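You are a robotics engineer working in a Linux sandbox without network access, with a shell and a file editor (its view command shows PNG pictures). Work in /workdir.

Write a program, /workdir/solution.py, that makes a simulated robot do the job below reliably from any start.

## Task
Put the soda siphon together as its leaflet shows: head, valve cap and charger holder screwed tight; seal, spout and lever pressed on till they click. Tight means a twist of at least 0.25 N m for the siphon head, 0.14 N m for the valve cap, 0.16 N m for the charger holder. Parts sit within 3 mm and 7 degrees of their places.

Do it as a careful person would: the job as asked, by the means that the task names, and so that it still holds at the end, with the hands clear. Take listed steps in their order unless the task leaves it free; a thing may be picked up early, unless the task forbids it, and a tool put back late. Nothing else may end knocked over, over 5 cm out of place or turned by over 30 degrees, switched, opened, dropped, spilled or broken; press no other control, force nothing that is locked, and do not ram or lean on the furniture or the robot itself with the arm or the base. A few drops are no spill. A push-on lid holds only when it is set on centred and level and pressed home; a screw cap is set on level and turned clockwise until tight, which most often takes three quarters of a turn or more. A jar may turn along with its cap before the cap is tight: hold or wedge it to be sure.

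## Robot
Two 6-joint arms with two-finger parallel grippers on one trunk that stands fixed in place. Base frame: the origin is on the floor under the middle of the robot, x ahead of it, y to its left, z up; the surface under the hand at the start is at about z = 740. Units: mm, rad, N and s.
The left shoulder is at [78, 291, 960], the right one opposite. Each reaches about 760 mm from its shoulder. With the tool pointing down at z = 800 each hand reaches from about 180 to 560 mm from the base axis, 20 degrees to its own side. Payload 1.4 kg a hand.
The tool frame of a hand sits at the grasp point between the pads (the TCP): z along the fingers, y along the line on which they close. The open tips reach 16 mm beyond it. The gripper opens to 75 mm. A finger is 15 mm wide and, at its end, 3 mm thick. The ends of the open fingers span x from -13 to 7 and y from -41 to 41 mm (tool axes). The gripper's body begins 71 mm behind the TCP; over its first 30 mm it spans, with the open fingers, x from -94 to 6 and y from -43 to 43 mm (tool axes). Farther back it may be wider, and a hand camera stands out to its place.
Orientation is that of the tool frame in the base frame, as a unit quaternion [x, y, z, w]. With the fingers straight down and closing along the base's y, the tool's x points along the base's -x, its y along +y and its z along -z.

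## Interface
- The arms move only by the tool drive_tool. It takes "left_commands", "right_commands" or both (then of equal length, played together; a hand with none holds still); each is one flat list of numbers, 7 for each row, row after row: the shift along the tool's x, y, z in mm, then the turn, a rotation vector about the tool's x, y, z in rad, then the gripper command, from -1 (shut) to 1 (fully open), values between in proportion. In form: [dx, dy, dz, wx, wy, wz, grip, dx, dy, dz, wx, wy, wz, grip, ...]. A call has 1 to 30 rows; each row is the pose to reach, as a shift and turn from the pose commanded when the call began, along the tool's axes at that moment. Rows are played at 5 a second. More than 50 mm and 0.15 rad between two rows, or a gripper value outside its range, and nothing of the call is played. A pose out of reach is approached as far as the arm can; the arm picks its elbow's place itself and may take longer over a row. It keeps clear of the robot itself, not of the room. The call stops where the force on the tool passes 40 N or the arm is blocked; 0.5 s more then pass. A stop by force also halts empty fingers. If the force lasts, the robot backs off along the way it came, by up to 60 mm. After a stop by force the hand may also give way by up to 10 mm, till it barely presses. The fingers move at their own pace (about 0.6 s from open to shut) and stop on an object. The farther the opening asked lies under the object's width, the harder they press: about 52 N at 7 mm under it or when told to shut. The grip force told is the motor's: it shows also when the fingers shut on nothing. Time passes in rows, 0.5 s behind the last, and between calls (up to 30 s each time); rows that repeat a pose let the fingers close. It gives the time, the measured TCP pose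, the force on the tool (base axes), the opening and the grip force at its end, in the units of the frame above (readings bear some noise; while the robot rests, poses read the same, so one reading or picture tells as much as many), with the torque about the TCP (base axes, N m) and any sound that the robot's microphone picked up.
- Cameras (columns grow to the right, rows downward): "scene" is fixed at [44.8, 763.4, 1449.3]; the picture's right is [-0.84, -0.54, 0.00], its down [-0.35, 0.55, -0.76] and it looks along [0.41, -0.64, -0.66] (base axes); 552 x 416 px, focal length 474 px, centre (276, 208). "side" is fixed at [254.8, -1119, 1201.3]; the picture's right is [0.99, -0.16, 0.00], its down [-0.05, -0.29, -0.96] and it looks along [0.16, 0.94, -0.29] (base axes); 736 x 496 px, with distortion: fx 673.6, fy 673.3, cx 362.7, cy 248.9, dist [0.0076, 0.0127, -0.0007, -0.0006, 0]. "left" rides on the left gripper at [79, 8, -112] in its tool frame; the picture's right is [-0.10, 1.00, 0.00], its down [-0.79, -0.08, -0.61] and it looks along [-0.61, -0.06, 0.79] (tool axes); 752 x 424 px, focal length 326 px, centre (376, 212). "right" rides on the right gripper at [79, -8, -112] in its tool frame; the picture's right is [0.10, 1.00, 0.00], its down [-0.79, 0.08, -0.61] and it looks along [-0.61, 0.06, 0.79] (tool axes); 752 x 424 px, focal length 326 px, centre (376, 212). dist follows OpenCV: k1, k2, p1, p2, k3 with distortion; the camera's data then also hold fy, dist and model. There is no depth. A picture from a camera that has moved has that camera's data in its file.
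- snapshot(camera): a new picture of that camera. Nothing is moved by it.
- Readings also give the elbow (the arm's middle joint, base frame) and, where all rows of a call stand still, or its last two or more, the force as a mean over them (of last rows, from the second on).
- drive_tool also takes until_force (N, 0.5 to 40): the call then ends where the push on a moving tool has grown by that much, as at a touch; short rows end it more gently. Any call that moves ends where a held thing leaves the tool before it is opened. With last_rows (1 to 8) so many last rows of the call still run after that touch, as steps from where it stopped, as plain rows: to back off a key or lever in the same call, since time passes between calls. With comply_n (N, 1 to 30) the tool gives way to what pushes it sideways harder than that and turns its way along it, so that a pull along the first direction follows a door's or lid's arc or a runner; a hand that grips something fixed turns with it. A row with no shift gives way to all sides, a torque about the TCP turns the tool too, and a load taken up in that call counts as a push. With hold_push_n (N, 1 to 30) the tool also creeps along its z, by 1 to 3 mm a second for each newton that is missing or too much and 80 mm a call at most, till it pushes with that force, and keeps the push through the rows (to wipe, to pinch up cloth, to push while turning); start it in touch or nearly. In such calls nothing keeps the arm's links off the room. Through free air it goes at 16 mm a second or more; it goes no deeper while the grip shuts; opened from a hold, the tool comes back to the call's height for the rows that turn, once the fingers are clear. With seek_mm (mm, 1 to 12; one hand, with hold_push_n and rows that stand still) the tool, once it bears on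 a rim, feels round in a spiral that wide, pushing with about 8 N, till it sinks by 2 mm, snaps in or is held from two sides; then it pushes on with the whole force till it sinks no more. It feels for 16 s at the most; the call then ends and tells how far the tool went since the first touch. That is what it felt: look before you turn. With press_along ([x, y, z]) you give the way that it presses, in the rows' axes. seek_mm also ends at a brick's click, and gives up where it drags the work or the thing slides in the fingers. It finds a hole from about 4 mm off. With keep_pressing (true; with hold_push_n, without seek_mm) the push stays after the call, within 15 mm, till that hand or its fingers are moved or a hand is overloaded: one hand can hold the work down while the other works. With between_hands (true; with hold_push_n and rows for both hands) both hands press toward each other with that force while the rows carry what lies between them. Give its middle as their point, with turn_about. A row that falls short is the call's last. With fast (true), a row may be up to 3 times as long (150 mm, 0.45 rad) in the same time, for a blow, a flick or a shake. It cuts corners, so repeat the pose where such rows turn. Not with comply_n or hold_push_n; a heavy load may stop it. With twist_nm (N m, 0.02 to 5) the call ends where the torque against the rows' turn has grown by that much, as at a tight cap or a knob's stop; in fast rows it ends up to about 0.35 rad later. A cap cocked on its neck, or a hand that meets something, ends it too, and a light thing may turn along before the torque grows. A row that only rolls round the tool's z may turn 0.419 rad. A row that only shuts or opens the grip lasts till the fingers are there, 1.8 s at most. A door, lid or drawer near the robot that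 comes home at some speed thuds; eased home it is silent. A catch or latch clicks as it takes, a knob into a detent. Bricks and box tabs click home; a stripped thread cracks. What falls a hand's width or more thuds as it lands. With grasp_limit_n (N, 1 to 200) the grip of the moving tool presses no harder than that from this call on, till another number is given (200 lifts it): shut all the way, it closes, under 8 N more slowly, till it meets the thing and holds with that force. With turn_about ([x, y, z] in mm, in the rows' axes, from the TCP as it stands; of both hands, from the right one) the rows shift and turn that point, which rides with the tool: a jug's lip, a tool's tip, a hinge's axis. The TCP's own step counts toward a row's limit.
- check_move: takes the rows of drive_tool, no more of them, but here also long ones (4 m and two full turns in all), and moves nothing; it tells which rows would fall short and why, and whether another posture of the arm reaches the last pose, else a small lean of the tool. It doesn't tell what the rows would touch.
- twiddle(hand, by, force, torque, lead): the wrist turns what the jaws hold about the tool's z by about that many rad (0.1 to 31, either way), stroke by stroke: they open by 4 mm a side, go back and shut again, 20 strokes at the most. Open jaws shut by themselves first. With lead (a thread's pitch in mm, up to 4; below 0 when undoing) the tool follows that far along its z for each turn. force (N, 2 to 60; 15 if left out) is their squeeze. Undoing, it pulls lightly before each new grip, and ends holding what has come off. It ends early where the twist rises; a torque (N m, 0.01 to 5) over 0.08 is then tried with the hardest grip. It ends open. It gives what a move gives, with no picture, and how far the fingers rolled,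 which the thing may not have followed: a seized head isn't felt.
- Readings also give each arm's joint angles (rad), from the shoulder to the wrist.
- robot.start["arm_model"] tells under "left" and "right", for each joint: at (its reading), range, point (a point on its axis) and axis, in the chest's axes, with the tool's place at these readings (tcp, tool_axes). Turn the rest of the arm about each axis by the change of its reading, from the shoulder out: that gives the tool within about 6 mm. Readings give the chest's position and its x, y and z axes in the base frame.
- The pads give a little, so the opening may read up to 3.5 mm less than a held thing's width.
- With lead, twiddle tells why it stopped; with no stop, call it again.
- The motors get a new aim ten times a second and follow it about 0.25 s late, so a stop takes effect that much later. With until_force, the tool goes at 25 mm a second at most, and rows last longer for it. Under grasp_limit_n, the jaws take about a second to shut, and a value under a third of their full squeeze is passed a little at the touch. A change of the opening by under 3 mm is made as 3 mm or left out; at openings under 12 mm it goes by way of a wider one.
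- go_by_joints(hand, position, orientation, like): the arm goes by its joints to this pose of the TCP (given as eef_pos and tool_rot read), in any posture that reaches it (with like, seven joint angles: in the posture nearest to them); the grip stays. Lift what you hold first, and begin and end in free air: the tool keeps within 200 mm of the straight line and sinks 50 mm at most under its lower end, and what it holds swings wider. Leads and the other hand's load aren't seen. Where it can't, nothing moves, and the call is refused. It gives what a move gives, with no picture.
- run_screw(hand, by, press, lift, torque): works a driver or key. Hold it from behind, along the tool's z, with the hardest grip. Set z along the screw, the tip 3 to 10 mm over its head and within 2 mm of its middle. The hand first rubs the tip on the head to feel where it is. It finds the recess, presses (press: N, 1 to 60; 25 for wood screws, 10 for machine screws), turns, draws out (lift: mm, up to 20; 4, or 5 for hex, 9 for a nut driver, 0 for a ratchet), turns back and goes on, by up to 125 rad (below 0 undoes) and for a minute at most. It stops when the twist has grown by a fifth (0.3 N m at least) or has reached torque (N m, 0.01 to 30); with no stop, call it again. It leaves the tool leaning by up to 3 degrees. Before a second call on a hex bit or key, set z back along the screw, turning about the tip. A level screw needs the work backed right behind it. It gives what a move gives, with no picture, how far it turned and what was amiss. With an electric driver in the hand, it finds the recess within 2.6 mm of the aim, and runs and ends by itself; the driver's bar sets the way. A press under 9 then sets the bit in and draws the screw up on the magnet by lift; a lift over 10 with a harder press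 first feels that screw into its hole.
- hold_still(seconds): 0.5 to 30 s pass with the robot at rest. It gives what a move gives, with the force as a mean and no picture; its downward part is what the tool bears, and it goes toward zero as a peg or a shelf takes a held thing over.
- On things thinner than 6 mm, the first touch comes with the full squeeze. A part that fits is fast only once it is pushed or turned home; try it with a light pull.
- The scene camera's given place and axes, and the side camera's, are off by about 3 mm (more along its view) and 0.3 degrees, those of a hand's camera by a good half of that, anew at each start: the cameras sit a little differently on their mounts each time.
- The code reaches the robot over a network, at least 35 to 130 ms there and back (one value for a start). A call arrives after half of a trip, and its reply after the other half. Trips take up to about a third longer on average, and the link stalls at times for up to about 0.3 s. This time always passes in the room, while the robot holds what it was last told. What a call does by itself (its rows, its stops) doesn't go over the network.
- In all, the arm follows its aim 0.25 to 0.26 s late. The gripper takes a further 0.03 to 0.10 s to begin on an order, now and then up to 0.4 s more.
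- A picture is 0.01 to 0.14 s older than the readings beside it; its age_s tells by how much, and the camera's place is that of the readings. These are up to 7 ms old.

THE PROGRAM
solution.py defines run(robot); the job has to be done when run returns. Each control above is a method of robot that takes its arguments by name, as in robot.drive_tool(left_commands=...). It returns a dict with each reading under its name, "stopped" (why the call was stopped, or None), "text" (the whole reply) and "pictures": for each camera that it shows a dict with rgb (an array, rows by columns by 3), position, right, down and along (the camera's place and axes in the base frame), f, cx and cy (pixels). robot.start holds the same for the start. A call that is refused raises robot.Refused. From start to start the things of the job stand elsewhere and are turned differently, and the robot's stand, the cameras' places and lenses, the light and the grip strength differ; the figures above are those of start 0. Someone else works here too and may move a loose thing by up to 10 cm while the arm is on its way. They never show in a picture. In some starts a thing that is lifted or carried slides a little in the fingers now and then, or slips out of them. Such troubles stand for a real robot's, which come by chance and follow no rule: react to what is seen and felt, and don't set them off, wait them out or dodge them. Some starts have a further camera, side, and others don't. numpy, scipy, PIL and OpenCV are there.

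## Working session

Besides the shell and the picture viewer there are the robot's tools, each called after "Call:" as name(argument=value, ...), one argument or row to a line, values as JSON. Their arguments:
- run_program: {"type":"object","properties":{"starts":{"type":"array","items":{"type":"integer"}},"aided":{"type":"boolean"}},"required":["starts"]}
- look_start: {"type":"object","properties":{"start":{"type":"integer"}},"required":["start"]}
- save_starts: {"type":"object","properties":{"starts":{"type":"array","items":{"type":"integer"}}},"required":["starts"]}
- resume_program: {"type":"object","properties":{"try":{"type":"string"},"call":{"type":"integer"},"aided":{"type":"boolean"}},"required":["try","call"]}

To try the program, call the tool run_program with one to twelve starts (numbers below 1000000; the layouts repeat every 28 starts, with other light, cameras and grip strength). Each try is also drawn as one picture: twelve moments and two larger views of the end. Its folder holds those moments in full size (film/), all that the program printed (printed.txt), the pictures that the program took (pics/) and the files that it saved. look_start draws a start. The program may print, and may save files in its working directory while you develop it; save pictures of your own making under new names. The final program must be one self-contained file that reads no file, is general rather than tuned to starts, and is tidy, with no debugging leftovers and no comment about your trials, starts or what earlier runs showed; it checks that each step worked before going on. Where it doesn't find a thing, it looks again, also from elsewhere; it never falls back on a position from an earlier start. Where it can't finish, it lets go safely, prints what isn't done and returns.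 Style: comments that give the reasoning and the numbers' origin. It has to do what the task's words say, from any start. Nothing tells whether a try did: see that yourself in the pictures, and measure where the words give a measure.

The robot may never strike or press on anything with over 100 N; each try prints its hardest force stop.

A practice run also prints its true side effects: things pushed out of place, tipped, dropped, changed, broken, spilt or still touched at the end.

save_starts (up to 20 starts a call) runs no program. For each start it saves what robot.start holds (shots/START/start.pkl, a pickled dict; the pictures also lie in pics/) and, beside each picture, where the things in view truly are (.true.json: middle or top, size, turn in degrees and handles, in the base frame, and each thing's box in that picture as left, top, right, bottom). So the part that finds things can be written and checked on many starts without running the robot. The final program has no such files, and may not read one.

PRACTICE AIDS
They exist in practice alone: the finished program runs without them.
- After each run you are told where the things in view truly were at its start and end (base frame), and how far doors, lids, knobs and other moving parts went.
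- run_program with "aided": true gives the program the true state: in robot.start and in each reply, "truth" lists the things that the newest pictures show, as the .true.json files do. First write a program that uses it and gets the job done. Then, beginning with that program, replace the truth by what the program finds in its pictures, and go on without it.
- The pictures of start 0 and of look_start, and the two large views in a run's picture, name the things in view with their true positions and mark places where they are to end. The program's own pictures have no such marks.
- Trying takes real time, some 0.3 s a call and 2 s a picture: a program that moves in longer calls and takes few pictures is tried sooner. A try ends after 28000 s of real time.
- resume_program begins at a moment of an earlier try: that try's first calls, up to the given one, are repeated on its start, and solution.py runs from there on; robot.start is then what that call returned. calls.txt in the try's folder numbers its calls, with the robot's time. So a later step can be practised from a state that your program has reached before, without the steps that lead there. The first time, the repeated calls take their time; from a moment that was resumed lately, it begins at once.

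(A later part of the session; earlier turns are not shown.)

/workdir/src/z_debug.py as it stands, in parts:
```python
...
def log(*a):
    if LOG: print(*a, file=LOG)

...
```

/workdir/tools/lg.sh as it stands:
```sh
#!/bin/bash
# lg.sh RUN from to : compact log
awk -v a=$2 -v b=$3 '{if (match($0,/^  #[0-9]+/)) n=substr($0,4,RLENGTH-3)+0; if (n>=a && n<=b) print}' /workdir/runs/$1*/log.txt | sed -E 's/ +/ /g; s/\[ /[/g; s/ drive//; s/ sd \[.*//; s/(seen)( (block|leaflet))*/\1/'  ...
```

Call:
run_program(
  starts=[2818,2819,2820,2821,2822,2824,2825,2861],
  aided=true,
)

```text
start 2818: the program ran to its end; ended at 3299 s after 1755 calls; force stops 1, the hardest at 47 N; side effects: none; picture: runs/042_start2818/film.png
truly, at the start (base frame, mm): siphon bottle middle [649.0, -155.0, 832.0], turned 31.0 degrees; neck collar middle [433.0, 49.0, 744.0], turned 103.0 degrees; level sleeve middle [618.0, -54.0, 769.0], turned 61.0 degrees; riser tube middle [725.0, 157.0, 750.0], turned -155.0 degrees; neck gasket middle [720.0, 229.0, 743.0], turned -41.0 degrees; valve piston middle [369.0, 75.0, 758.0], turned 69.0 degrees; valve spring middle [463.0, -366.0, 746.0], turned 0.0 degrees; gas charger middle [445.0, 120.0, 772.0], turned -41.0 degrees; siphon head middle [721.0, -359.0, 771.0], turned -3.0 degrees; valve cap middle [554.0, -465.0, 747.0], turned 119.0 degrees; inlet seal middle [503.0, -400.0, 745.0], turned -56.0 degrees; charger holder middle [496.0, -139.0, 756.0], turned 94.0 degrees; siphon spout middle [476.0, -270.0, 747.0], turned -77.0 degrees; siphon lever middle [396.0, -260.0, 749.0], turned 103.0 degrees; walnut fudge bar middle [526.0, 510.0, 748.0], turned 4.0 degrees
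truly, at the end (base frame, mm): siphon bottle middle [521.0, -14.0, 792.0], turned 65.0 degrees; neck collar middle [585.0, 20.0, 797.0], turned 122.0 degrees; level sleeve middle [579.0, 17.0, 797.0], turned 107.0 degrees; riser tube middle [532.0, -7.0, 793.0], turned 86.0 degrees; neck gasket middle [609.0, 35.0, 801.0], turned -70.0 degrees; valve piston middle [642.0, 51.0, 804.0], turned 123.0 degrees; valve spring middle [639.0, 49.0, 803.0], turned 119.0 degrees; gas charger middle [671.0, 34.0, 761.0], turned 113.0 degrees; siphon head middle [617.0, 40.0, 789.0], turned -54.0 degrees; valve cap middle [642.0, 51.0, 804.0], turned 165.0 degrees; inlet seal middle [646.0, 20.0, 760.0], turned -46.0 degrees; charger holder middle [674.0, 35.0, 763.0], turned 122.0 degrees; siphon spout middle [622.0, 78.0, 853.0], turned -55.0 degrees; siphon lever middle [639.0, -234.0, 749.0], turned -168.0 degrees; walnut fudge bar middle [526.0, 510.0, 748.0], turned 4.0 degrees
truly, parts that move: brown mailer right inner wall turns from 90 (shut) to 0 (open) degrees: 0 at the start, 0 to 0 on the way, 0 at the end; brown mailer right outer wall turns from 90 (shut) to 0 (open) degrees: -0 at the start, -0 to -0 on the way, -0 at the end; brown mailer right back ear turns from 90 (shut) to 0 (open) degrees: 0 at the start, 0 to 0 on the way, 0 at the end; brown mailer right front ear turns from 90 (shut) to 0 (open) degrees: -0 at the start, -0 to -0 on the way, -0 at the end
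Setback: the riser isn't where it was.
Setback: there is no way to take the riser.
Setback: there is no way to take the riser.
Setback: the head isn't where it was.
Setback: the head isn't where it was.
Setback: the head isn't where it was.
Setback: the head isn't where it was.
Setback: the spring isn't where it was.
Setback: the right arm was stopped.
Setback: the spout doesn't come to point the right way.
Setback: the seal doesn't click.
Setback: the bottle isn't where it was.
Setback: the bottle is nowhere to be seen.
Setback: the bottle is nowhere to be seen.
Setback: the bottle is nowhere to be seen.
Setback: the bottle is nowhere to be seen.
Setback: the bottle is nowhere to be seen.
Setback: the bottle is nowhere to be seen.
Not done: lever
time 3298.7 calls 1755

start 2819: the program ran to its end; ended at 2089 s after 1528 calls; force stops 0; side effects: none; picture: runs/042_start2819/film.png
truly, at the start (base frame, mm): siphon bottle middle [369.0, 155.0, 832.0], turned -176.0 degrees; neck collar middle [421.0, -68.0, 744.0], turned 155.0 degrees; level sleeve middle [564.0, 34.0, 769.0], turned 1.0 degrees; riser tube middle [381.0, 300.0, 750.0], turned 38.0 degrees; neck gasket middle [327.0, 321.0, 743.0], turned -162.0 degrees; valve piston middle [539.0, -38.0, 758.0], turned 74.0 degrees; valve spring middle [329.0, -256.0, 746.0], turned 44.0 degrees; gas charger middle [503.0, -27.0, 772.0], turned 137.0 degrees; siphon head middle [555.0, -209.0, 771.0], turned -15.0 degrees; valve cap middle [574.0, -314.0, 747.0], turned 50.0 degrees; inlet seal middle [455.0, -251.0, 745.0], turned -170.0 degrees; charger holder middle [343.0, -167.0, 756.0], turned 137.0 degrees; siphon spout middle [313.0, -59.0, 747.0], turned -59.0 degrees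; siphon lever middle [407.0, -328.0, 749.0], turned 89.0 degrees; draining block middle [526.0, 190.0, 759.0], turned -90.0 degrees; walnut fudge bar middle [426.0, 560.0, 748.0], turned 4.0 degrees
truly, at the end (base frame, mm): siphon bottle middle [332.0, 66.0, 832.0], turned -180.0 degrees; neck collar middle [332.0, 67.0, 902.0], turned 0.0 degrees; level sleeve middle [332.0, 65.0, 898.0], turned 58.0 degrees; riser tube middle [331.0, 64.0, 846.0], turned 24.0 degrees; valve piston middle [539.0, -38.0, 758.0], turned 74.0 degrees; valve spring middle [329.0, -256.0, 746.0], turned 44.0 degrees; gas charger middle [503.0, -27.0, 772.0], turned 137.0 degrees; siphon head middle [408.0, -32.0, 771.0], turned 17.0 degrees; valve cap middle [574.0, -314.0, 747.0], turned 50.0 degrees; inlet seal middle [455.0, -251.0, 745.0], turned -170.0 degrees; charger holder middle [343.0, -167.0, 756.0], turned 137.0 degrees; siphon spout middle [313.0, -59.0, 747.0], turned -59.0 degrees; siphon lever middle [407.0, -328.0, 749.0], turned 89.0 degrees; walnut fudge bar middle [426.0, 560.0, 748.0], turned 4.0 degrees; brown mailer right inner wall middle [384.0, 689.0, 741.0], turned to 0.0 degrees (shut 90.0, open 0.0); brown mailer right wall top middle [384.0, 722.0, 741.0], turned to 0.0 degrees (shut 90.0, open 0.0)
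truly, parts that move: brown mailer right inner wall turns from 90 (shut) to 0 (open) degrees: 0 at the start, 0 to 0 on the way, 0 at the end; brown mailer right wall top turns from 90 (shut) to 0 (open) degrees: 0 at the start, 0 to 0 on the way, 0 at the end
Setback: the sleeve has turned in the fingers.
Setback: the head has turned in the fingers.
Setback: the head has turned in the fingers.
Setback: the head doesn't go in.
Setback: the head doesn't go in.
Setback: the head doesn't go in.
Setback: the head has turned in the fingers.
Setback: the head doesn't go in.
Not done: head, piston, spring, cap, spout, seal, charger, holder, lever
time 2089.4 calls 1528

start 2820: the program ran to its end; ended at 3095 s after 2029 calls; force stops 0; side effects: sf nut is still touched; sf head is still touched; picture: runs/042_start2820/film.png
truly, at the start (base frame, mm): siphon bottle middle [515.0, -28.0, 832.0], turned -100.0 degrees; neck collar middle [382.0, -4.0, 744.0], turned 153.0 degrees; level sleeve middle [655.0, -39.0, 769.0], turned 163.0 degrees; riser tube middle [435.0, 302.0, 750.0], turned -13.0 degrees; neck gasket middle [370.0, 181.0, 743.0], turned -81.0 degrees; valve piston middle [335.0, -89.0, 758.0], turned 10.0 degrees; valve spring middle [572.0, -140.0, 746.0], turned 41.0 degrees; gas charger middle [362.0, 101.0, 772.0], turned -139.0 degrees; siphon head middle [460.0, -233.0, 771.0], turned 140.0 degrees; valve cap middle [320.0, -150.0, 747.0], turned 154.0 degrees; inlet seal middle [643.0, -328.0, 745.0], turned 22.0 degrees; charger holder middle [379.0, -389.0, 756.0], turned 65.0 degrees; siphon spout middle [386.0, -106.0, 747.0], turned -93.0 degrees; siphon lever middle [332.0, -232.0, 749.0], turned 93.0 degrees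; draining block middle [576.0, 190.0, 759.0], turned -90.0 degrees; walnut fudge bar middle [476.0, 560.0, 748.0], turned 4.0 degrees
truly, at the end (base frame, mm): siphon bottle middle [349.0, 297.0, 835.0], turned -97.0 degrees; neck collar middle [349.0, 301.0, 905.0], turned -179.0 degrees; level sleeve middle [349.0, 301.0, 901.0], turned 177.0 degrees; riser tube middle [350.0, 298.0, 848.0], turned -7.0 degrees; neck gasket middle [348.0, 303.0, 936.0], turned 30.0 degrees; valve piston middle [347.0, 305.0, 971.0], turned 104.0 degrees; valve spring middle [347.0, 305.0, 967.0], turned 14.0 degrees; gas charger middle [362.0, 101.0, 772.0], turned -139.0 degrees; siphon head middle [336.0, 309.0, 943.0], turned 112.0 degrees; valve cap middle [347.0, 305.0, 972.0], turned -162.0 degrees; inlet seal middle [643.0, -328.0, 745.0], turned 22.0 degrees; charger holder middle [379.0, -389.0, 756.0], turned 65.0 degrees; siphon spout middle [384.0, 267.0, 974.0], turned 172.0 degrees; siphon lever middle [332.0, -232.0, 749.0], turned 93.0 degrees; draining block middle [576.0, 190.0, 759.0], turned -90.0 degrees; walnut fudge bar middle [476.0, 560.0, 748.0], turned 4.0 degrees
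truly, parts that move: brown mailer right inner wall turns from 90 (shut) to 0 (open) degrees: 0 at the start, 0 to 0 on the way, 0 at the end
Setback: the riser doesn't go in.
Setback: the riser doesn't go in.
Setback: the riser doesn't go in.
Setback: the gasket doesn't sit as it should.
Setback: the head isn't where it was.
Setback: the head has turned in the fingers.
Setback: the head doesn't go in.
Setback: the head doesn't go in.
Setback: the head jams before it is home.
Setback: the spout doesn't come to lie as it should.
Setback: the left arm can't reach where it should.
Setback: the left arm can't reach where it should.
Setback: the left arm can't reach where it should.
Setback: the left arm can't reach where it should.
Setback: the left arm can't reach where it should.
Setback: the left arm can't reach where it should.
Not done: spout, seal, charger, holder, lever
Setback: the left arm can't reach where it should.
Setback: the left arm can't reach where it should.
Setback: the left arm can't reach where it should.
Setback: the left arm can't reach where it should.
Setback: the left arm can't reach where it should.
Setback: the left arm can't reach where it should.
Setback: the left arm can't reach where it should.
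Not done: taking the hands clear.
time 3094.8 calls 2029

start 2821: the program ran to its end; ended at 1187 s after 817 calls; force stops 0; side effects: none; picture: runs/042_start2821/film.png
truly, at the start (base frame, mm): siphon bottle middle [554.0, 108.0, 832.0], turned -52.0 degrees; neck collar middle [352.0, 260.0, 744.0], turned 113.0 degrees; level sleeve middle [434.0, 270.0, 769.0], turned -89.0 degrees; riser tube middle [675.0, 147.0, 750.0], turned 178.0 degrees; neck gasket middle [647.0, 337.0, 743.0], turned 151.0 degrees; valve piston middle [529.0, -212.0, 758.0], turned -152.0 degrees; valve spring middle [430.0, -80.0, 746.0], turned 19.0 degrees; gas charger middle [386.0, 128.0, 772.0], turned -97.0 degrees; siphon head middle [728.0, -178.0, 771.0], turned -174.0 degrees; valve cap middle [337.0, -71.0, 747.0], turned 158.0 degrees; inlet seal middle [320.0, -263.0, 745.0], turned -35.0 degrees; charger holder middle [638.0, 3.0, 756.0], turned 79.0 degrees; siphon spout middle [422.0, 30.0, 747.0], turned -88.0 degrees; siphon lever middle [413.0, -243.0, 749.0], turned 86.0 degrees; walnut fudge bar middle [476.0, 660.0, 748.0], turned 4.0 degrees
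truly, at the end (base frame, mm): siphon bottle middle [344.0, 60.0, 832.0], turned -46.0 degrees; neck collar middle [344.0, 60.0, 902.0], turned 154.0 degrees; level sleeve middle [344.0, 60.0, 898.0], turned -80.0 degrees; riser tube middle [345.0, 61.0, 846.0], turned 158.0 degrees; neck gasket middle [647.0, 337.0, 743.0], turned 151.0 degrees; valve piston middle [529.0, -212.0, 758.0], turned -152.0 degrees; valve spring middle [430.0, -80.0, 746.0], turned 19.0 degrees; gas charger middle [386.0, 128.0, 772.0], turned -97.0 degrees; siphon head middle [728.0, -178.0, 771.0], turned -174.0 degrees; valve cap middle [337.0, -71.0, 747.0], turned 158.0 degrees; inlet seal middle [320.0, -263.0, 745.0], turned -35.0 degrees; charger holder middle [638.0, 3.0, 756.0], turned 79.0 degrees; siphon spout middle [422.0, 30.0, 747.0], turned -88.0 degrees; siphon lever middle [413.0, -243.0, 749.0], turned 86.0 degrees; walnut fudge bar middle [476.0, 660.0, 748.0], turned 4.0 degrees; draining block middle [576.0, 290.0, 759.0], turned -90.0 degrees
Setback: the riser doesn't go in.
Setback: the riser has turned in the fingers.
Setback: the gasket isn't where it was.
Setback: the gasket isn't where it was.
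Setback: the gasket isn't where it was.
Setback: the gasket isn't where it was.
Setback: the gasket isn't where it was.
Setback: the gasket isn't where it was.
Setback: the gasket isn't where it was.
Not done: gasket, head, piston, spring, cap, spout, seal, charger, holder, lever
time 1187.4 calls 817

start 2822: the program ran to its end; ended at 1576 s after 1065 calls; force stops 0; side effects: none; picture: runs/042_start2822/film.png
truly, at the start (base frame, mm): siphon bottle middle [375.0, 145.0, 832.0], turned 134.0 degrees; neck collar middle [352.0, 355.0, 744.0], turned 71.0 degrees; level sleeve middle [590.0, 214.0, 769.0], turned -157.0 degrees; riser tube middle [579.0, 275.0, 750.0], turned 111.0 degrees; neck gasket middle [685.0, 275.0, 743.0], turned -135.0 degrees; valve piston middle [352.0, -166.0, 758.0], turned -43.0 degrees; valve spring middle [362.0, -71.0, 746.0], turned 44.0 degrees; gas charger middle [386.0, 257.0, 772.0], turned -52.0 degrees; siphon head middle [633.0, 105.0, 771.0], turned -99.0 degrees; valve cap middle [618.0, -96.0, 747.0], turned 115.0 degrees; inlet seal middle [529.0, 136.0, 745.0], turned 145.0 degrees; charger holder middle [421.0, -193.0, 756.0], turned 138.0 degrees; siphon spout middle [379.0, 24.0, 747.0], turned -66.0 degrees; siphon lever middle [464.0, -35.0, 749.0], turned 104.0 degrees
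truly, at the end (base frame, mm): siphon bottle middle [341.0, 150.0, 832.0], turned 135.0 degrees; neck collar middle [341.0, 150.0, 902.0], turned -56.0 degrees; level sleeve middle [341.0, 151.0, 898.0], turned 173.0 degrees; riser tube middle [341.0, 151.0, 846.0], turned -9.0 degrees; neck gasket middle [342.0, 151.0, 936.0], turned 85.0 degrees; valve piston middle [352.0, -166.0, 758.0], turned -43.0 degrees; valve spring middle [362.0, -71.0, 746.0], turned 44.0 degrees; gas charger middle [386.0, 257.0, 772.0], turned -52.0 degrees; siphon head middle [535.0, 6.0, 771.0], turned -120.0 degrees; valve cap middle [618.0, -96.0, 747.0], turned 115.0 degrees; inlet seal middle [529.0, 136.0, 745.0], turned 145.0 degrees; charger holder middle [421.0, -193.0, 756.0], turned 138.0 degrees; siphon spout middle [379.0, 24.0, 747.0], turned -66.0 degrees; siphon lever middle [464.0, -35.0, 749.0], turned 104.0 degrees; draining block middle [576.0, 390.0, 759.0], turned -90.0 degrees
Setback: the bottle isn't where it was.
Setback: the head has turned in the fingers.
Setback: the head has turned in the fingers.
Setback: the head doesn't go in.
Setback: the head doesn't go in.
Setback: the head doesn't go in.
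Setback: the head isn't where it was.
Setback: the head isn't where it was.
Not done: head, piston, spring, cap, spout, seal, charger, holder, lever
time 1575.5 calls 1065

start 2824: the program ran to its end; ended at 446 s after 164 calls; force stops 0; side effects: none; picture: runs/042_start2824/film.png
truly, at the start (base frame, mm): siphon bottle middle [549.0, -136.0, 832.0], turned 106.0 degrees; neck collar middle [650.0, -14.0, 744.0], turned -93.0 degrees; level sleeve middle [489.0, -22.0, 769.0], turned -178.0 degrees; riser tube middle [394.0, 211.0, 750.0], turned 67.0 degrees; neck gasket middle [653.0, 100.0, 743.0], turned 89.0 degrees; valve piston middle [451.0, -270.0, 758.0], turned 97.0 degrees; valve spring middle [524.0, -243.0, 746.0], turned -122.0 degrees; gas charger middle [423.0, -212.0, 772.0], turned -125.0 degrees; siphon head middle [463.0, -336.0, 771.0], turned -177.0 degrees; valve cap middle [392.0, -148.0, 747.0], turned 65.0 degrees; inlet seal middle [417.0, -444.0, 745.0], turned -60.0 degrees; charger holder middle [555.0, -489.0, 756.0], turned -159.0 degrees; siphon spout middle [341.0, -224.0, 747.0], turned -73.0 degrees; siphon lever middle [340.0, -398.0, 749.0], turned 62.0 degrees; walnut fudge bar middle [476.0, 460.0, 748.0], turned 4.0 degrees; brown mailer right inner wall middle [434.0, 589.0, 741.0], turned to 0.0 degrees (shut 90.0, open 0.0)
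truly, at the end (base frame, mm): siphon bottle middle [346.0, 60.0, 832.0], turned 103.0 degrees; neck collar middle [650.0, -14.0, 744.0], turned -93.0 degrees; level sleeve middle [489.0, -22.0, 769.0], turned -178.0 degrees; riser tube middle [394.0, 211.0, 750.0], turned 67.0 degrees; neck gasket middle [653.0, 100.0, 743.0], turned 89.0 degrees; valve piston middle [451.0, -270.0, 758.0], turned 97.0 degrees; valve spring middle [524.0, -243.0, 746.0], turned -122.0 degrees; gas charger middle [423.0, -212.0, 772.0], turned -125.0 degrees; siphon head middle [463.0, -336.0, 771.0], turned -177.0 degrees; valve cap middle [392.0, -148.0, 747.0], turned 65.0 degrees; inlet seal middle [417.0, -444.0, 745.0], turned -60.0 degrees; charger holder middle [555.0, -489.0, 756.0], turned -159.0 degrees; siphon spout middle [341.0, -224.0, 747.0], turned -73.0 degrees; siphon lever middle [340.0, -398.0, 749.0], turned 62.0 degrees; walnut fudge bar middle [476.0, 460.0, 748.0], turned 4.0 degrees; brown mailer right inner wall middle [434.0, 589.0, 741.0], turned to 0.0 degrees (shut 90.0, open 0.0)
truly, parts that move: brown mailer right inner wall turns from 90 (shut) to 0 (open) degrees: 0 at the start, 0 to 0 on the way, 0 at the end
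Setback: the collar isn't where it was.
Setback: the collar isn't where it was.
Setback: the collar isn't where it was.
Setback: the collar isn't where it was.
Setback: the collar isn't where it was.
Setback: the collar isn't where it was.
Setback: the collar isn't where it was.
Not done: collar, sleeve, riser, gasket, head, piston, spring, cap, spout, seal, charger, holder, lever
time 446.0 calls 164

start 2825: the program ran to its end; ended at 826 s after 423 calls; force stops 0; side effects: none; picture: runs/042_start2825/film.png
truly, at the start (base frame, mm): siphon bottle middle [552.0, 27.0, 832.0], turned -102.0 degrees; neck collar middle [317.0, -20.0, 744.0], turned 15.0 degrees; level sleeve middle [401.0, 126.0, 769.0], turned -58.0 degrees; riser tube middle [403.0, 330.0, 750.0], turned -175.0 degrees; neck gasket middle [327.0, 181.0, 743.0], turned -5.0 degrees; valve piston middle [630.0, 19.0, 758.0], turned -163.0 degrees; valve spring middle [555.0, -129.0, 746.0], turned 97.0 degrees; gas charger middle [449.0, 248.0, 772.0], turned 93.0 degrees; siphon head middle [708.0, -266.0, 771.0], turned -132.0 degrees; valve cap middle [458.0, -372.0, 747.0], turned 161.0 degrees; inlet seal middle [317.0, -92.0, 745.0], turned -26.0 degrees; charger holder middle [488.0, -173.0, 756.0], turned 136.0 degrees; siphon spout middle [375.0, -141.0, 747.0], turned -68.0 degrees; siphon lever middle [398.0, -252.0, 749.0], turned 83.0 degrees; draining block middle [526.0, 240.0, 759.0], turned -90.0 degrees; walnut fudge bar middle [426.0, 610.0, 748.0], turned 4.0 degrees
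truly, at the end (base frame, mm): siphon bottle middle [293.0, 84.0, 832.0], turned -95.0 degrees; neck collar middle [293.0, 85.0, 902.0], turned 25.0 degrees; level sleeve middle [294.0, 85.0, 898.0], turned -166.0 degrees; riser tube middle [294.0, 85.0, 846.0], turned 100.0 degrees; neck gasket middle [294.0, 85.0, 936.0], turned 153.0 degrees; valve piston middle [630.0, 19.0, 758.0], turned -163.0 degrees; valve spring middle [555.0, -129.0, 746.0], turned 97.0 degrees; gas charger middle [449.0, 248.0, 772.0], turned 93.0 degrees; siphon head middle [652.0, -277.0, 771.0], turned -169.0 degrees; valve cap middle [458.0, -372.0, 747.0], turned 161.0 degrees; inlet seal middle [317.0, -92.0, 745.0], turned -26.0 degrees; charger holder middle [488.0, -173.0, 756.0], turned 136.0 degrees; siphon spout middle [375.0, -141.0, 747.0], turned -68.0 degrees; siphon lever middle [398.0, -252.0, 749.0], turned 83.0 degrees; walnut fudge bar middle [426.0, 610.0, 748.0], turned 4.0 degrees; draining block middle [526.0, 240.0, 759.0], turned -90.0 degrees
Setback: the head isn't where it was.
Setback: the head isn't where it was.
Setback: the head isn't where it was.
Setback: the head isn't where it was.
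Setback: the head has turned in the fingers.
Setback: the head doesn't come down on the table.
Setback: the head has turned in the fingers.
Not done: head, piston, spring, cap, spout, seal, charger, holder, lever
Setback: the right arm was stopped.
time 826.4 calls 423

start 2861: the program ran to its end; ended at 1585 s after 971 calls; force stops 1, the hardest at 40 N; side effects: sf spout is still touched; picture: runs/042_start2861/film.png
truly, at the start (base frame, mm): siphon bottle middle [497.0, 18.0, 832.0], turned -52.0 degrees; neck collar middle [287.0, -110.0, 744.0], turned -72.0 degrees; level sleeve middle [522.0, 326.0, 769.0], turned 156.0 degrees; riser tube middle [277.0, 89.0, 750.0], turned 174.0 degrees; neck gasket middle [445.0, 253.0, 743.0], turned 34.0 degrees; valve piston middle [598.0, -449.0, 758.0], turned -7.0 degrees; valve spring middle [519.0, -445.0, 746.0], turned -22.0 degrees; gas charger middle [331.0, 226.0, 772.0], turned 172.0 degrees; siphon head middle [621.0, -276.0, 771.0], turned 83.0 degrees; valve cap middle [361.0, -357.0, 747.0], turned -2.0 degrees; inlet seal middle [352.0, -35.0, 745.0], turned -65.0 degrees; charger holder middle [438.0, -355.0, 756.0], turned 125.0 degrees; siphon spout middle [371.0, -265.0, 747.0], turned -71.0 degrees; siphon lever middle [288.0, -244.0, 749.0], turned 108.0 degrees; draining block middle [522.0, 221.0, 759.0], turned -96.0 degrees; walnut fudge bar middle [426.0, 560.0, 748.0], turned 4.0 degrees
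truly, at the end (base frame, mm): siphon bottle middle [372.0, 82.0, 832.0], turned -46.0 degrees; neck collar middle [372.0, 81.0, 902.0], turned 21.0 degrees; riser tube middle [371.0, 81.0, 846.0], turned -25.0 degrees; neck gasket middle [372.0, 80.0, 934.0], turned 26.0 degrees; valve piston middle [372.0, 82.0, 969.0], turned 18.0 degrees; valve spring middle [123.0, 162.0, 52.0], turned -148.0 degrees; gas charger middle [331.0, 226.0, 772.0], turned 172.0 degrees; siphon head middle [360.0, 78.0, 942.0], turned 154.0 degrees; valve cap middle [372.0, 82.0, 971.0], turned 15.0 degrees; inlet seal middle [352.0, -35.0, 745.0], turned -65.0 degrees; charger holder middle [438.0, -355.0, 756.0], turned 125.0 degrees; siphon spout middle [302.0, -450.0, 1025.0], turned 60.0 degrees; siphon lever middle [288.0, -244.0, 749.0], turned 108.0 degrees; draining block middle [522.0, 221.0, 759.0], turned -96.0 degrees; walnut fudge bar middle [426.0, 560.0, 748.0], turned 4.0 degrees; leaflet middle [715.0, 62.0, 873.0], turned -80.0 degrees
truly, parts that move: brown mailer right inner wall turns from 90 (shut) to 0 (open) degrees: 0 at the start, 0 to 0 on the way, 0 at the end
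Setback: the cap isn't where it was.
Setback: the spout can't be set down.
Setback: the spout can't be set down.
Setback: the spout can't be set down.
Setback: the spout can't be set down.
Setback: the spout can't be set down.
Setback: the spout can't be set down.
Setback: the spout can't be set down.
Not done: spout, seal, charger, holder, lever
Setback: the spout can't be set down.
Setback: the spout can't be set down.
Setback: the spout can't be set down.
Setback: the spout can't be set down.
Setback: the spout can't be set down.
Setback: the spout can't be set down.
Setback: the spout can't be set down.
Not done: taking the hands clear.
time 1584.6 calls 971
```

```bash
cd /workdir; tools/lg.sh 042_start2824 60 100 210
```

```text
 #60 161.4 l n15 [40.6 275.5 -233.72 -0.34 0.35 -0.36 1. ] -> [518.2, 329.7, 964.9] F [6.4, 0.3, 0.6] M [-0.01, -0.06, 0.0] w 74.9 0.1 
 #61 164.8 l n14 [144.29 132.48 -154.13 -0.13 0.29 -0.37 1. ] -> [301.6, 433.9, 1029.5] F [2.9, 0.4, 0.6] M [0.05, 0.0, 0.03] w 74.9 0.1 
 #62 169.4 r n19 [-142.07 243.7 115.86 -0.25 -0.46 -1.24 1. ] -> [562.2, -305.9, 935.8] F [-7.4, 0.5, -1.1] M [0.05, 0.04, -0.07] w 74.5 0.1 
 #63 173.8 r n19 [-199.12 176.17 175.45 0.01 -0.54 -1.12 1. ] -> [667.4, -20.4, 845.4] F [-5.5, -2.9, 0.7] M [0.02, 0.03, -0.03] w 74.5 0.1 
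 #64 look r seen gas blo 
 #65 179.0 r n20 [-5.5 36.27 1.94 0.03 0.02 1.42 1. ] -> [641.9, -18.5, 820.7] F [4.3, 1.3, 0.1] M [0.0, 0.07, 0.01] w 74.5 0.1 
 #66 183.6 r n20 [-31.79 9.84 2.9 0.04 -0.02 1.33 1. ] -> [655.6, -0.9, 844.7] F [-3.9, -2.0, 0.9] M [0.01, -0.04, 0.01] w 74.5 0.1 
 #67 look r seen 
CHECKPOINT 67_mount_collar 67
>> mount collar
>> orient collar
>> pick collar
 #68 188.2 r n14 [-147.94 -97.22 -305.08 0.53 -0.21 -0.2 1. ] -> [543.8, -315.8, 956.3] F [6.3, -0.6, 1.2] M [0.01, -0.08, -0.03] w 74.5 0.0 
 #69 191.4 r n13 [70.72 -190.13 -187.89 0.36 0.17 -0.16 1. ] -> [301.8, -426.4, 1030.8] F [2.2, -0.6, 1.6] M [0.0, 0.0, -0.02] w 74.5 0.0 
 #70 195.3 l n15 [-120.28 -267.43 114.64 0.21 -0.36 0.48 1. ] -> [556.1, 273.1, 943.4] F [-6.4, 0.1, -0.5] M [-0.01, 0.05, -0.06] w 74.9 0.1 
 #71 198.7 l n14 [2.51 -273.47 108.73 0.29 -0.29 0.3 1. ] -> [616.0, 2.2, 847.9] F [-4.7, 4.1, 0.0] M [-0.02, 0.02, -0.05] w 74.9 0.0 
 #72 200.1 l n4 [48.01 -2.29 37.49 0. 0. -0. 1. ] -> [614.5, 1.2, 787.8] F [0.7, 0.4, 2.3] M [0.02, 0.04, -0.02] w 74.9 0.1 
 #73 201.1 l n2 [0.95 -0.33 0.12 -0. 0. -0. 1. ] -> [614.4, 1.2, 787.6] F [0.5, -0.3, 1.5] M [0.01, 0.05, -0.03] w 74.9 0.2 
 #74 look l seen 
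!! pick the collar isn't where it was
!! mount the collar isn't where it was
>> back_off
>> recover
>> seek collar
>> inspect collar
 #75 203.1 l n4 [-46.42 0.39 -38.01 0. 0. 0. 1. ] -> [614.1, 0.5, 842.9] F [-0.4, 0.8, -2.1] M [-0.03, 0.01, -0.03] w 74.9 0.0 
 #76 206.7 l n15 [49.63 261.71 -244.99 -0.35 0.36 -0.39 1. ] -> [516.9, 328.8, 964.6] F [-6.0, 0.1, -1.7] M [0.03, -0.05, -0.05] w 74.9 0.1 
 #77 210.1 l n14 [143.24 129.07 -156.32 -0.15 0.29 -0.39 1. ] -> [303.6, 435.1, 1029.0] F [2.0, 0.2, -0.1] M [0.05, -0.04, 0.03] w 74.9 0.0 
 #78 214.3 r n17 [-148.99 257.81 118.83 -0.03 -0.47 -1.1 1. ] -> [578.3, -300.0, 935.7] F [-5.7, -0.5, -1.1] M [0.01, 0.06, -0.01] w 74.5 0.0 
 #79 218.1 r n16 [-180.35 220.36 101.97 0.12 -0.45 -0.79 1. ] -> [665.0, -26.7, 842.6] F [-6.2, -3.9, 0.0] M [0.06, 0.02, 0.0] w 74.5 0.1 
 #80 look r seen 
 #81 223.1 r n19 [-13.3 10.13 -14.21 -0.08 -0.03 1.35 1. ] -> [647.9, -15.2, 845.4] F [5.9, 3.4, -0.9] M [-0.05, -0.07, -0.03] w 74.5 0.0 
 #82 227.5 r n19 [-53.87 17.09 -23.49 -0.05 0.06 1.24 1. ] -> [658.7, -3.6, 903.0] F [1.7, 0.0, -1.9] M [-0.02, -0.07, -0.02] w 74.5 0.0 
 #83 228.9 r n4 [5.18 -46. 36.07 -0.01 -0. 0.01 1. ] -> [658.6, -2.8, 849.0] F [-2.7, -0.6, 2.1] M [-0.08, 0.02, -0.03] w 74.5 0.1 
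 #84 look r seen 
CHECKPOINT 84_mount_collar 84
>> mount collar
>> orient collar
>> pick collar
 #85 233.6 r n14 [-221.17 -85.73 -262.81 0.52 -0.14 -0.35 1. ] -> [540.3, -318.9, 949.2] F [5.4, 0.1, 1.2] M [-0.04, -0.01, -0.07] w 74.5 0.1 
 #86 236.8 r n13 [41.86 -199.99 -182.54 0.29 0.23 -0.24 1. ] -> [300.0, -426.1, 1028.8] F [1.3, 0.1, 1.3] M [0.0, -0.03, -0.02] w 74.5 0.0 
 #87 240.7 l n15 [-120.27 -266.37 114.89 0.21 -0.36 0.48 1. ] -> [557.2, 274.0, 943.3] F [-1.1, 0.8, 0.7] M [-0.02, 0.07, 0.01] w 74.9 0.1 
 #88 244.1 l n14 [3.11 -273.23 108.52 0.29 -0.29 0.3 1. ] -> [614.5, 3.2, 845.8] F [-4.8, 3.3, 1.6] M [0.04, 0.03, -0.02] w 74.9 0.0 
 #89 245.4 l n4 [45.72 -2.53 37. 0.01 -0. -0. 1. ] -> [614.2, 2.2, 788.8] F [-0.2, -0.2, 2.1] M [0.02, 0.0, 0.02] w 74.9 0.0 
 #90 246.6 l n2 [1.92 -0.65 0.56 -0. 0.01 0. 1. ] -> [613.2, 1.9, 786.4] F [-3.8, 2.7, 1.3] M [-0.03, 0.0, 0.02] w 74.9 0.1 
 #91 look l seen 
!! pick the collar isn't where it was
!! mount the collar isn't where it was
>> back_off
>> recover
>> seek collar
>> inspect collar
 #92 248.6 l n4 [-46.51 0.3 -37.91 0. 0. 0. 1. ] -> [613.1, 1.8, 841.6] F [0.1, 0.4, -2.4] M [0.01, -0.06, -0.02] w 74.9 0.1 
 #93 252.2 l n15 [48.52 259.64 -245.67 -0.35 0.36 -0.39 1. ] -> [519.2, 327.9, 962.6] F [1.0, -0.4, -0.2] M [0.03, -0.06, 0.02] w 74.9 0.2 
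 #94 255.6 l n14 [144.58 129.65 -159.13 -0.15 0.29 -0.39 1. ] -> [301.7, 435.2, 1031.5] F [3.8, 1.2, 1.8] M [-0.01, -0.01, 0.05] w 74.9 0.0 
 #95 259.2 r n14 [-132.42 295.32 121.91 -0.4 -0.25 0.29 1. ] -> [582.9, -262.9, 928.7] F [-7.1, -1.0, -1.1] M [0.01, 0.06, 0.04] w 74.5 0.0 
 #96 262.4 r n13 [177.91 187.36 118.03 -0.42 0.14 0.3 1. ] -> [663.0, -1.4, 846.9] F [0.4, -0.6, 1.6] M [-0.05, 0.04, -0.02] w 74.5 0.2 
 #97 look r seen 
 #98 267.4 r n20 [-12.99 -31.91 -19.09 -0.03 0.03 -1.42 1. ] -> [640.2, -30.4, 830.2] F [-3.0, -1.3, -1.1] M [0.05, -0.04, -0.01] w 74.5 0.1 
 #99 272.0 r n20 [-40.68 -18.07 -18.32 -0.04 -0.02 -1.32 1. ] -> [658.1, -45.3, 872.8] F [-1.7, -0.6, -2.4] M [-0.02, -0.01, -0.01] w 74.5 0.2 
 #100 look r seen 
CHECKPOINT 100_mount_collar 100
>> mount collar
>> orient collar
>> pick collar
```

```bash
cd /workdir && cat tools/sh.py tools/ovs.py tools/shm.py | head -60; rm -f view/a.png; python tools/sh.py 042_start2824 64 67 74 80
```

```text
# sh.py RUN n.. : overlays of whole pictures, two a row
import sys,glob
from PIL import Image
d=glob.glob(f'/workdir/runs/{sys.argv[1]}*')[0]; ns=sys.argv[2:]
W=Image.new('RGB',(752*2,424*((len(ns)+1)//2)))
for i,n in enumerate(ns): W.paste(Image.open(f'{d}/o{int(n):04d}.jpg').resize((752,424),Image.LANCZOS),(752*(i%2),424*(i//2)))
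W.save('/workdir/view/a.png')
# ovs.py "RUN n.. opts" "RUN n.. opts" ... : several ov.py calls, tiled as 500px squares (needs -c)
import subprocess,sys,numpy as np,cv2
from PIL import Image
ims=[]
for a in sys.argv[1:]:
    subprocess.run(['python','/workdir/tools/ov.py']+a.split()); im=np.array(Image.open('/workdir/view/a.png'))
    ims+=[t for t in (im[i:i+500,j:j+500] for i in range(0,im.shape[0],500) for j in range(0,im.shape[1],500)) if t.any()]
c=min(len(ims),4); ims=[cv2.resize(t,(380,380),interpolation=cv2.INTER_AREA) for t in ims]
while len(ims)%c: ims.append(ims[0]*0)
Image.fromarray(np.vstack([np.hstack(ims[i:i+c]) for i in range(0,len(ims),c)])).save('/workdir/view/a.png')
# shm.py RUN:n .. : overlays of whole pictures from several runs, two a row
import sys,glob
from PIL import Image
ns=sys.argv[1:]; W=Image.new('RGB',(752*2,424*((len(ns)+1)//2)))
for i,a in enumerate(ns):
    r,n=a.split(':'); d=glob.glob(f'/workdir/runs/{r}*')[0]; W.paste(Image.open(f'{d}/o{int(n):04d}.jpg').resize((752,424),Image.LANCZOS),(752*(i%2),424*(i//2)))
W.save('/workdir/view/a.png')
```

View /workdir/view/a.png

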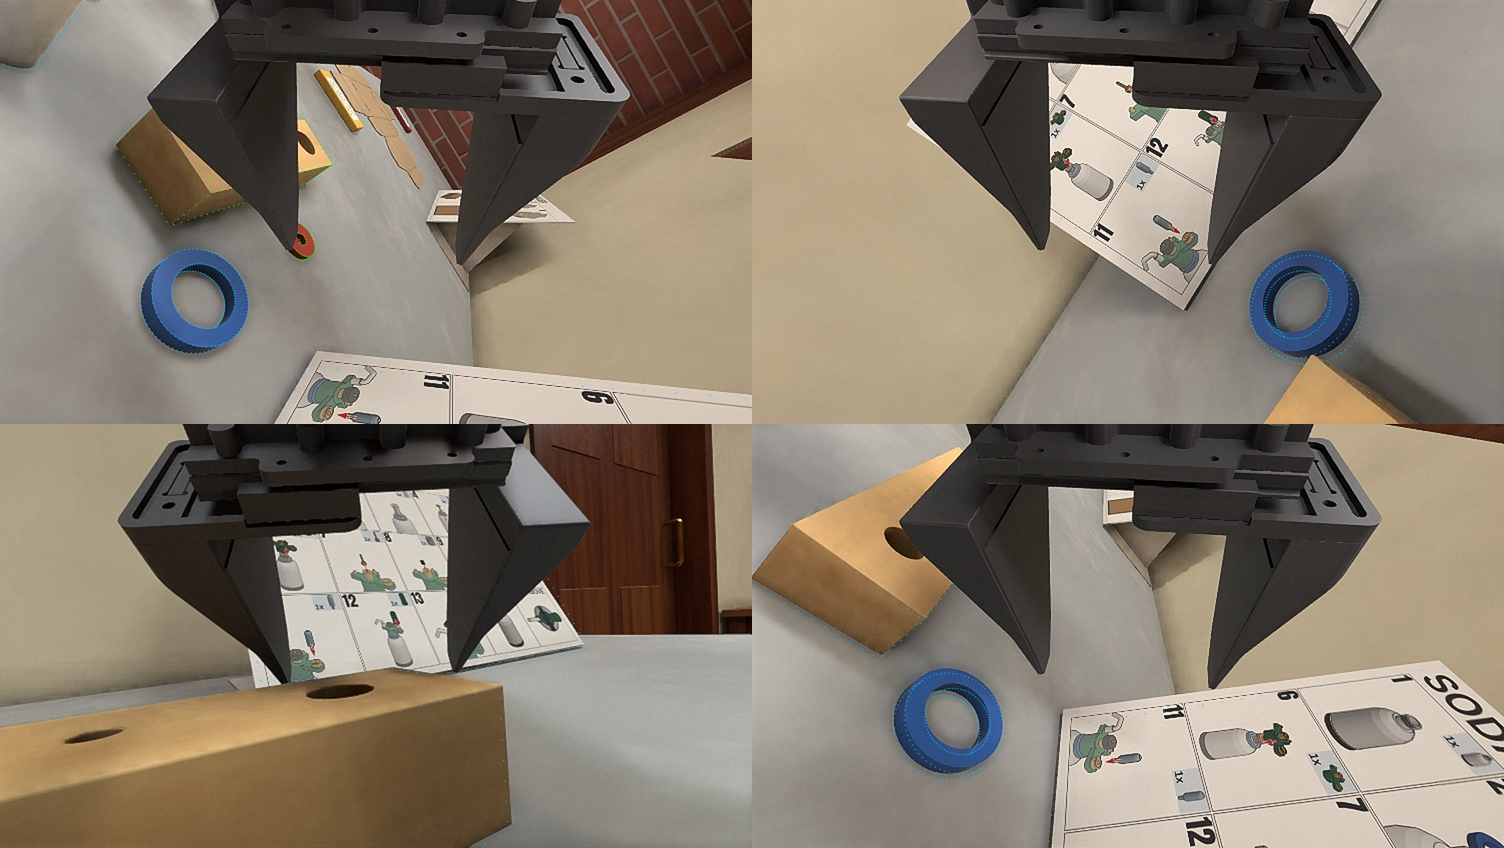

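```bash
cd /workdir && grep -E '^(>>|<<|!!|PECK)|heard' runs/042_start2821/log.txt | sed -E 's/ +/ /g; s/\[ /[/g' | cut -c1-150 | grep -v -E '^>> (orient|carry|back_off|recover|seek)' | awk '/PECK/{n++; if (n>6 && n%6) next} {print}' | head -70; grep -n 'mount gasket' runs/042_start2821/log.txt | head -3; ls runs/042_start2821/cp_*
```

```text
>> survey
>> move_bottle
>> pick bottle
>> set_down bottle
>> mount collar
>> pick collar
>> insert collar
PECK collar False aim [0. 0.] from [0.69 -0.33 29.41 0.12 0.01] to [0.57 0.61 26.32 -0.51 0.35]
PECK collar False aim [-0.18 0.17] from [-0.22 0.53 28.58 0.66 -0.3 ] to [-1.17 0.51 26.72 0.66 -0.32]
PECK collar False aim [0.03 -0.35] from [-0.46 0.21 27.99 0.53 -0.4 ] to [-0.73 0.01 27.14 0.44 -0.26]
PECK collar False aim [0.26 0.34] from [0.21 1.01 27.83 0.14 0.01] to [0.35 0.2 26.93 -0.06 0.16]
PECK collar False aim [-0.49 -0.09] from [-0.25 0.07 29.16 -0.26 0.3 ] to [-1.46 0.58 26.68 -0.05 0.16]
PECK collar False aim [0.47 -0.3 ] from [0.29 0.02 28.96 0.37 -0.05] to [0.64 0.84 26.56 0.26 -0.02]
PECK collar False aim [0.25 0.79] from [0.71 0.38 29.02 -0. -0.04] to [0.14 1.62 26.26 -0.17 0.32]
PECK collar False aim [-1.03 0.04] from [-1.36 0.22 28.51 0.32 -0. ] to [-1.37 0.77 26.62 0.2 0.01]
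>> release collar
>> sits collar
<< sits True False
<< release collar [0.6 -0.5 0.1 0.4 0.2] yaw 31.1 {'collar': ([341.0, 61.0, 902.0], [898.0, 907.0], 0, 146.0), 'head': ([728.0, -178.0, 771.0], [740.0
>> mount sleeve
>> pick sleeve
>> insert sleeve
PECK sleeve False aim [-0.49 -0.09] from [-0.04 -1.12 57.04 0.3 -0.12] to [-0.51 0.13 54.69 -0.04 -0.07]
>> release sleeve
>> sits sleeve
<< sits True False
<< release sleeve [0.3 -0.7 0.3 0.3 0.3] yaw -9.6 {'sleeve': ([341.0, 62.0, 898.0], [869.0, 928.0], 0, -85.0), 'head': ([728.0, -178.0, 771.0], [740.0
>> mount riser
>> pick riser
>> set_down riser
>> inspect riser
>> pick riser
>> insert riser
PECK riser False aim [-0.49 -0.09] from [-0.35 -0.25 170.88 0.63 -0.51] to [2.37 -1.19 168.88 0.11 -0.19]
PECK riser False aim [0.33 -0.72] from [0.48 -1.14 36.13 0.16 0.17] to [1.92 -2.32 29.66 -0.46 0.69]
PECK riser False aim [0.77 0.64] from [0.75 -0.41 17.38 1.01 -1.62] to [6.29 -7.38 15.31 -0.12 -0.03]
!! insert the riser doesn't go in
!! mount the riser doesn't go in
>> mount riser
>> insert riser
!! insert the riser has turned in the fingers
!! mount the riser has turned in the fingers
>> mount riser
>> set_down riser
>> pick riser
>> insert riser
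>> release riser
>> sits riser
<< sits True False
<< release riser [0.2 0.1 1.4 0.3 -0.4] yaw 76.6 {'riser': ([345.0, 61.0, 846.0], [756.0, 936.0], 0, 158.0), 'head': ([728.0, -178.0, 771.0], [740.0, 
>> mount gasket
>> pick gasket
!! pick the gasket isn't where it was
!! mount the gasket isn't where it was
>> inspect gasket
>> mount gasket
>> pick gasket
!! pick the gasket isn't where it was
!! mount the gasket isn't where it was
>> inspect gasket
>> mount gasket
>> pick gasket
!! pick the gasket isn't where it was
!! mount the gasket isn't where it was
>> inspect gasket
>> inspect bottle
>> mount gasket
>> pick gasket
!! pick the gasket isn't where it was
!! mount the gasket isn't where it was
843:>> mount gasket
867:>> mount gasket
889:>> mount gasket
runs/042_start2821/cp_279_mount_sleeve.pkl
runs/042_start2821/cp_295_insert_sleeve.pkl
runs/042_start2821/cp_33_move_bottle_.pkl
runs/042_start2821/cp_372_mount_riser.pkl
runs/042_start2821/cp_425_insert_riser.pkl
runs/042_start2821/cp_57_mount_collar.pkl
runs/042_start2821/cp_643_mount_riser.pkl
runs/042_start2821/cp_649_insert_riser.pkl
runs/042_start2821/cp_655_mount_riser.pkl
runs/042_start2821/cp_682_insert_riser.pkl
runs/042_start2821/cp_72_insert_collar.pkl
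runs/042_start2821/cp_732_mount_gasket.pkl
runs/042_start2821/cp_746_mount_gasket.pkl
runs/042_start2821/cp_758_mount_gasket.pkl
runs/042_start2821/cp_772_mount_gasket.pkl
runs/042_start2821/cp_783_mount_gasket.pkl
runs/042_start2821/cp_795_mount_gasket.pkl
runs/042_start2821/cp_810_mount_gasket.pkl
```

```bash
cd /workdir && cat > tools/pecks.py <<'EOF'
# pecks.py RUN : pecks per insertion
import sys,glob,re,collections
R=collections.defaultdict(list)
for d in sorted(glob.glob(f'/workdir/runs/{sys.argv[1]}*')):
    cur=None
    for l in open(d+'/log.txt'):
        if l.startswith('>> insert'): cur=[l.split()[2],0,'']; R[cur[0]].append((d[-4:],cur))
        elif l.startswith('PECK'): cur[1]+=1
        elif l.startswith('!! insert'): cur[2]='T' if 'turned' in l else 'X' if 'go in' in l else '?'
for m,v in R.items():
    out=collections.defaultdict(list)
    for s,c in v: out[s].append(f'{c[1]}{c[2]}')
    print(m.ljust(8),' | '.join(f"{s}: {','.join(x)}" for s,x in out.items()))
EOF
python tools/pecks.py 042; grep -E '^PECK (collar|sleeve)' runs/042_start2821/log.txt | sed -E 's/ +/ /g; s/\[ /[/g' | cut -c6-120
```

```text
collar   2818: 1 | 2819: 1 | 2820: 1 | 2821: 19 | 2822: 1 | 2825: 3 | 2861: 1
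sleeve   2818: 6 | 2819: 10T,2 | 2820: 3 | 2821: 6 | 2822: 5?,1 | 2825: 1 | 2861: 6
riser    2818: 2 | 2819: 1 | 2820: 20X,20X,20X,3 | 2821: 20X,0T,1 | 2822: 1 | 2825: 1 | 2861: 1
gasket   2818: 2 | 2819: 1 | 2820: 1,1 | 2822: 1 | 2825: 1 | 2861: 6
head     2818: 9 | 2819: 15T,0T,20X,20X,20X,5T,20X | 2820: 3T,20X,20X,7 | 2822: 0T,0T,20X,20X,20X | 2825: 2T,0T | 2861: 6
piston   2818: 1 | 2820: 1 | 2861: 1
spring   2818: 3 | 2820: 6 | 2861: 13
cap      2818: 1 | 2820: 1 | 2861: 1
spout    2818: 2 | 2820: 4
seal     2818: 1
charger  2818: 16
holder   2818: 1
lever    2818: 1
collar False aim [0. 0.] from [0.69 -0.33 29.41 0.12 0.01] to [0.57 0.61 26.32 -0.51 0.35]
collar False aim [-0.18 0.17] from [-0.22 0.53 28.58 0.66 -0.3 ] to [-1.17 0.51 26.72 0.66 -0.32]
collar False aim [0.03 -0.35] from [-0.46 0.21 27.99 0.53 -0.4 ] to [-0.73 0.01 27.14 0.44 -0.26]
collar False aim [0.26 0.34] from [0.21 1.01 27.83 0.14 0.01] to [0.35 0.2 26.93 -0.06 0.16]
collar False aim [-0.49 -0.09] from [-0.25 0.07 29.16 -0.26 0.3 ] to [-1.46 0.58 26.68 -0.05 0.16]
collar False aim [0.47 -0.3 ] from [0.29 0.02 28.96 0.37 -0.05] to [0.64 0.84 26.56 0.26 -0.02]
collar False aim [-0.16 0.59] from [-0.74 0.41 29.36 -0.06 0.13] to [-0.7 0.54 26.47 -0.07 0.02]
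collar False aim [-0.31 -0.59] from [-0.12 0.03 28.81 -0.06 0.02] to [-1.01 0.51 26.4 -0.06 0.01]
collar False aim [0.66 0.24] from [0.32 -0.05 28.96 0.16 -0.14] to [0.36 1.4 26.2 0.07 -0. ]
collar False aim [-0.69 0.29] from [-1.13 0.31 28.67 0.07 -0.03] to [-1.44 0.9 26.59 -0.01 0.11]
collar False aim [0.33 -0.72] from [0.11 -0.61 28.68 0.1 -0.06] to [-1.43 -0.34 26.53 0.19 -0.2 ]
collar False aim [0.25 0.79] from [0.71 0.38 29.02 -0. -0.04] to [0.14 1.62 26.26 -0.17 0.32]
collar False aim [-0.75 -0.43] from [-1.2 -1.13 29.13 0.11 -0.08] to [-1.27 0.09 26.57 0.31 -0.23]
collar False aim [0.88 -0.2 ] from [1.53 -0.62 28.57 0.33 -0.23] to [0.7 0.18 26.7 -0.08 0.08]
collar False aim [-0.54 0.77] from [-0.48 0.85 28.25 0.13 -0.08] to [-1.59 0.81 26.58 0.03 0.03]
collar False aim [-0.13 -0.96] from [-0.52 -1.17 29.48 -0.06 -0.04] to [-0.83 -0.46 26.4 -0.07 -0.15]
collar False aim [0.77 0.64] from [1.85 -0.51 29.46 -0.05 -0.05] to [-0.08 1.63 26.58 0. 0.18]
collar False aim [-1.03 0.04] from [-1.36 0.22 28.51 0.32 -0. ] to [-1.37 0.77 26.62 0.2 0.01]
collar True aim [0.75 -0.75] from [0.54 -0.74 29.23 0.21 0. ] to [0.84 -0.69 0.98 0.33 -0.12]
sleeve False aim [0. 0.] from [0.24 0.2 58.22 -0. 0.04] to [1.1 -0.1 55.47 -0.33 0.2 ]
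sleeve False aim [-0.18 0.17] from [-0.28 0.3 57.5 -0.12 0.04] to [1.45 -0.13 54.71 -0.63 0.23]
sleeve False aim [0.03 -0.35] from [0.26 -0.6 57.26 0.93 -0.31] to [-0.65 0.22 55. 0.83 -0.26]
sleeve False aim [0.26 0.34] from [1.31 0.32 56.99 0.29 -0.08] to [0.64 0.28 54.67 -0.16 0.09]
sleeve False aim [-0.49 -0.09] from [-0.04 -1.12 57.04 0.3 -0.12] to [-0.51 0.13 54.69 -0.04 -0.07]
sleeve True aim [0.47 -0.3 ] from [-0.19 -0.22 57.02 1.2 -0.2 ] to [-0.45 -0.14 11.93 1.24 -0.45]
```

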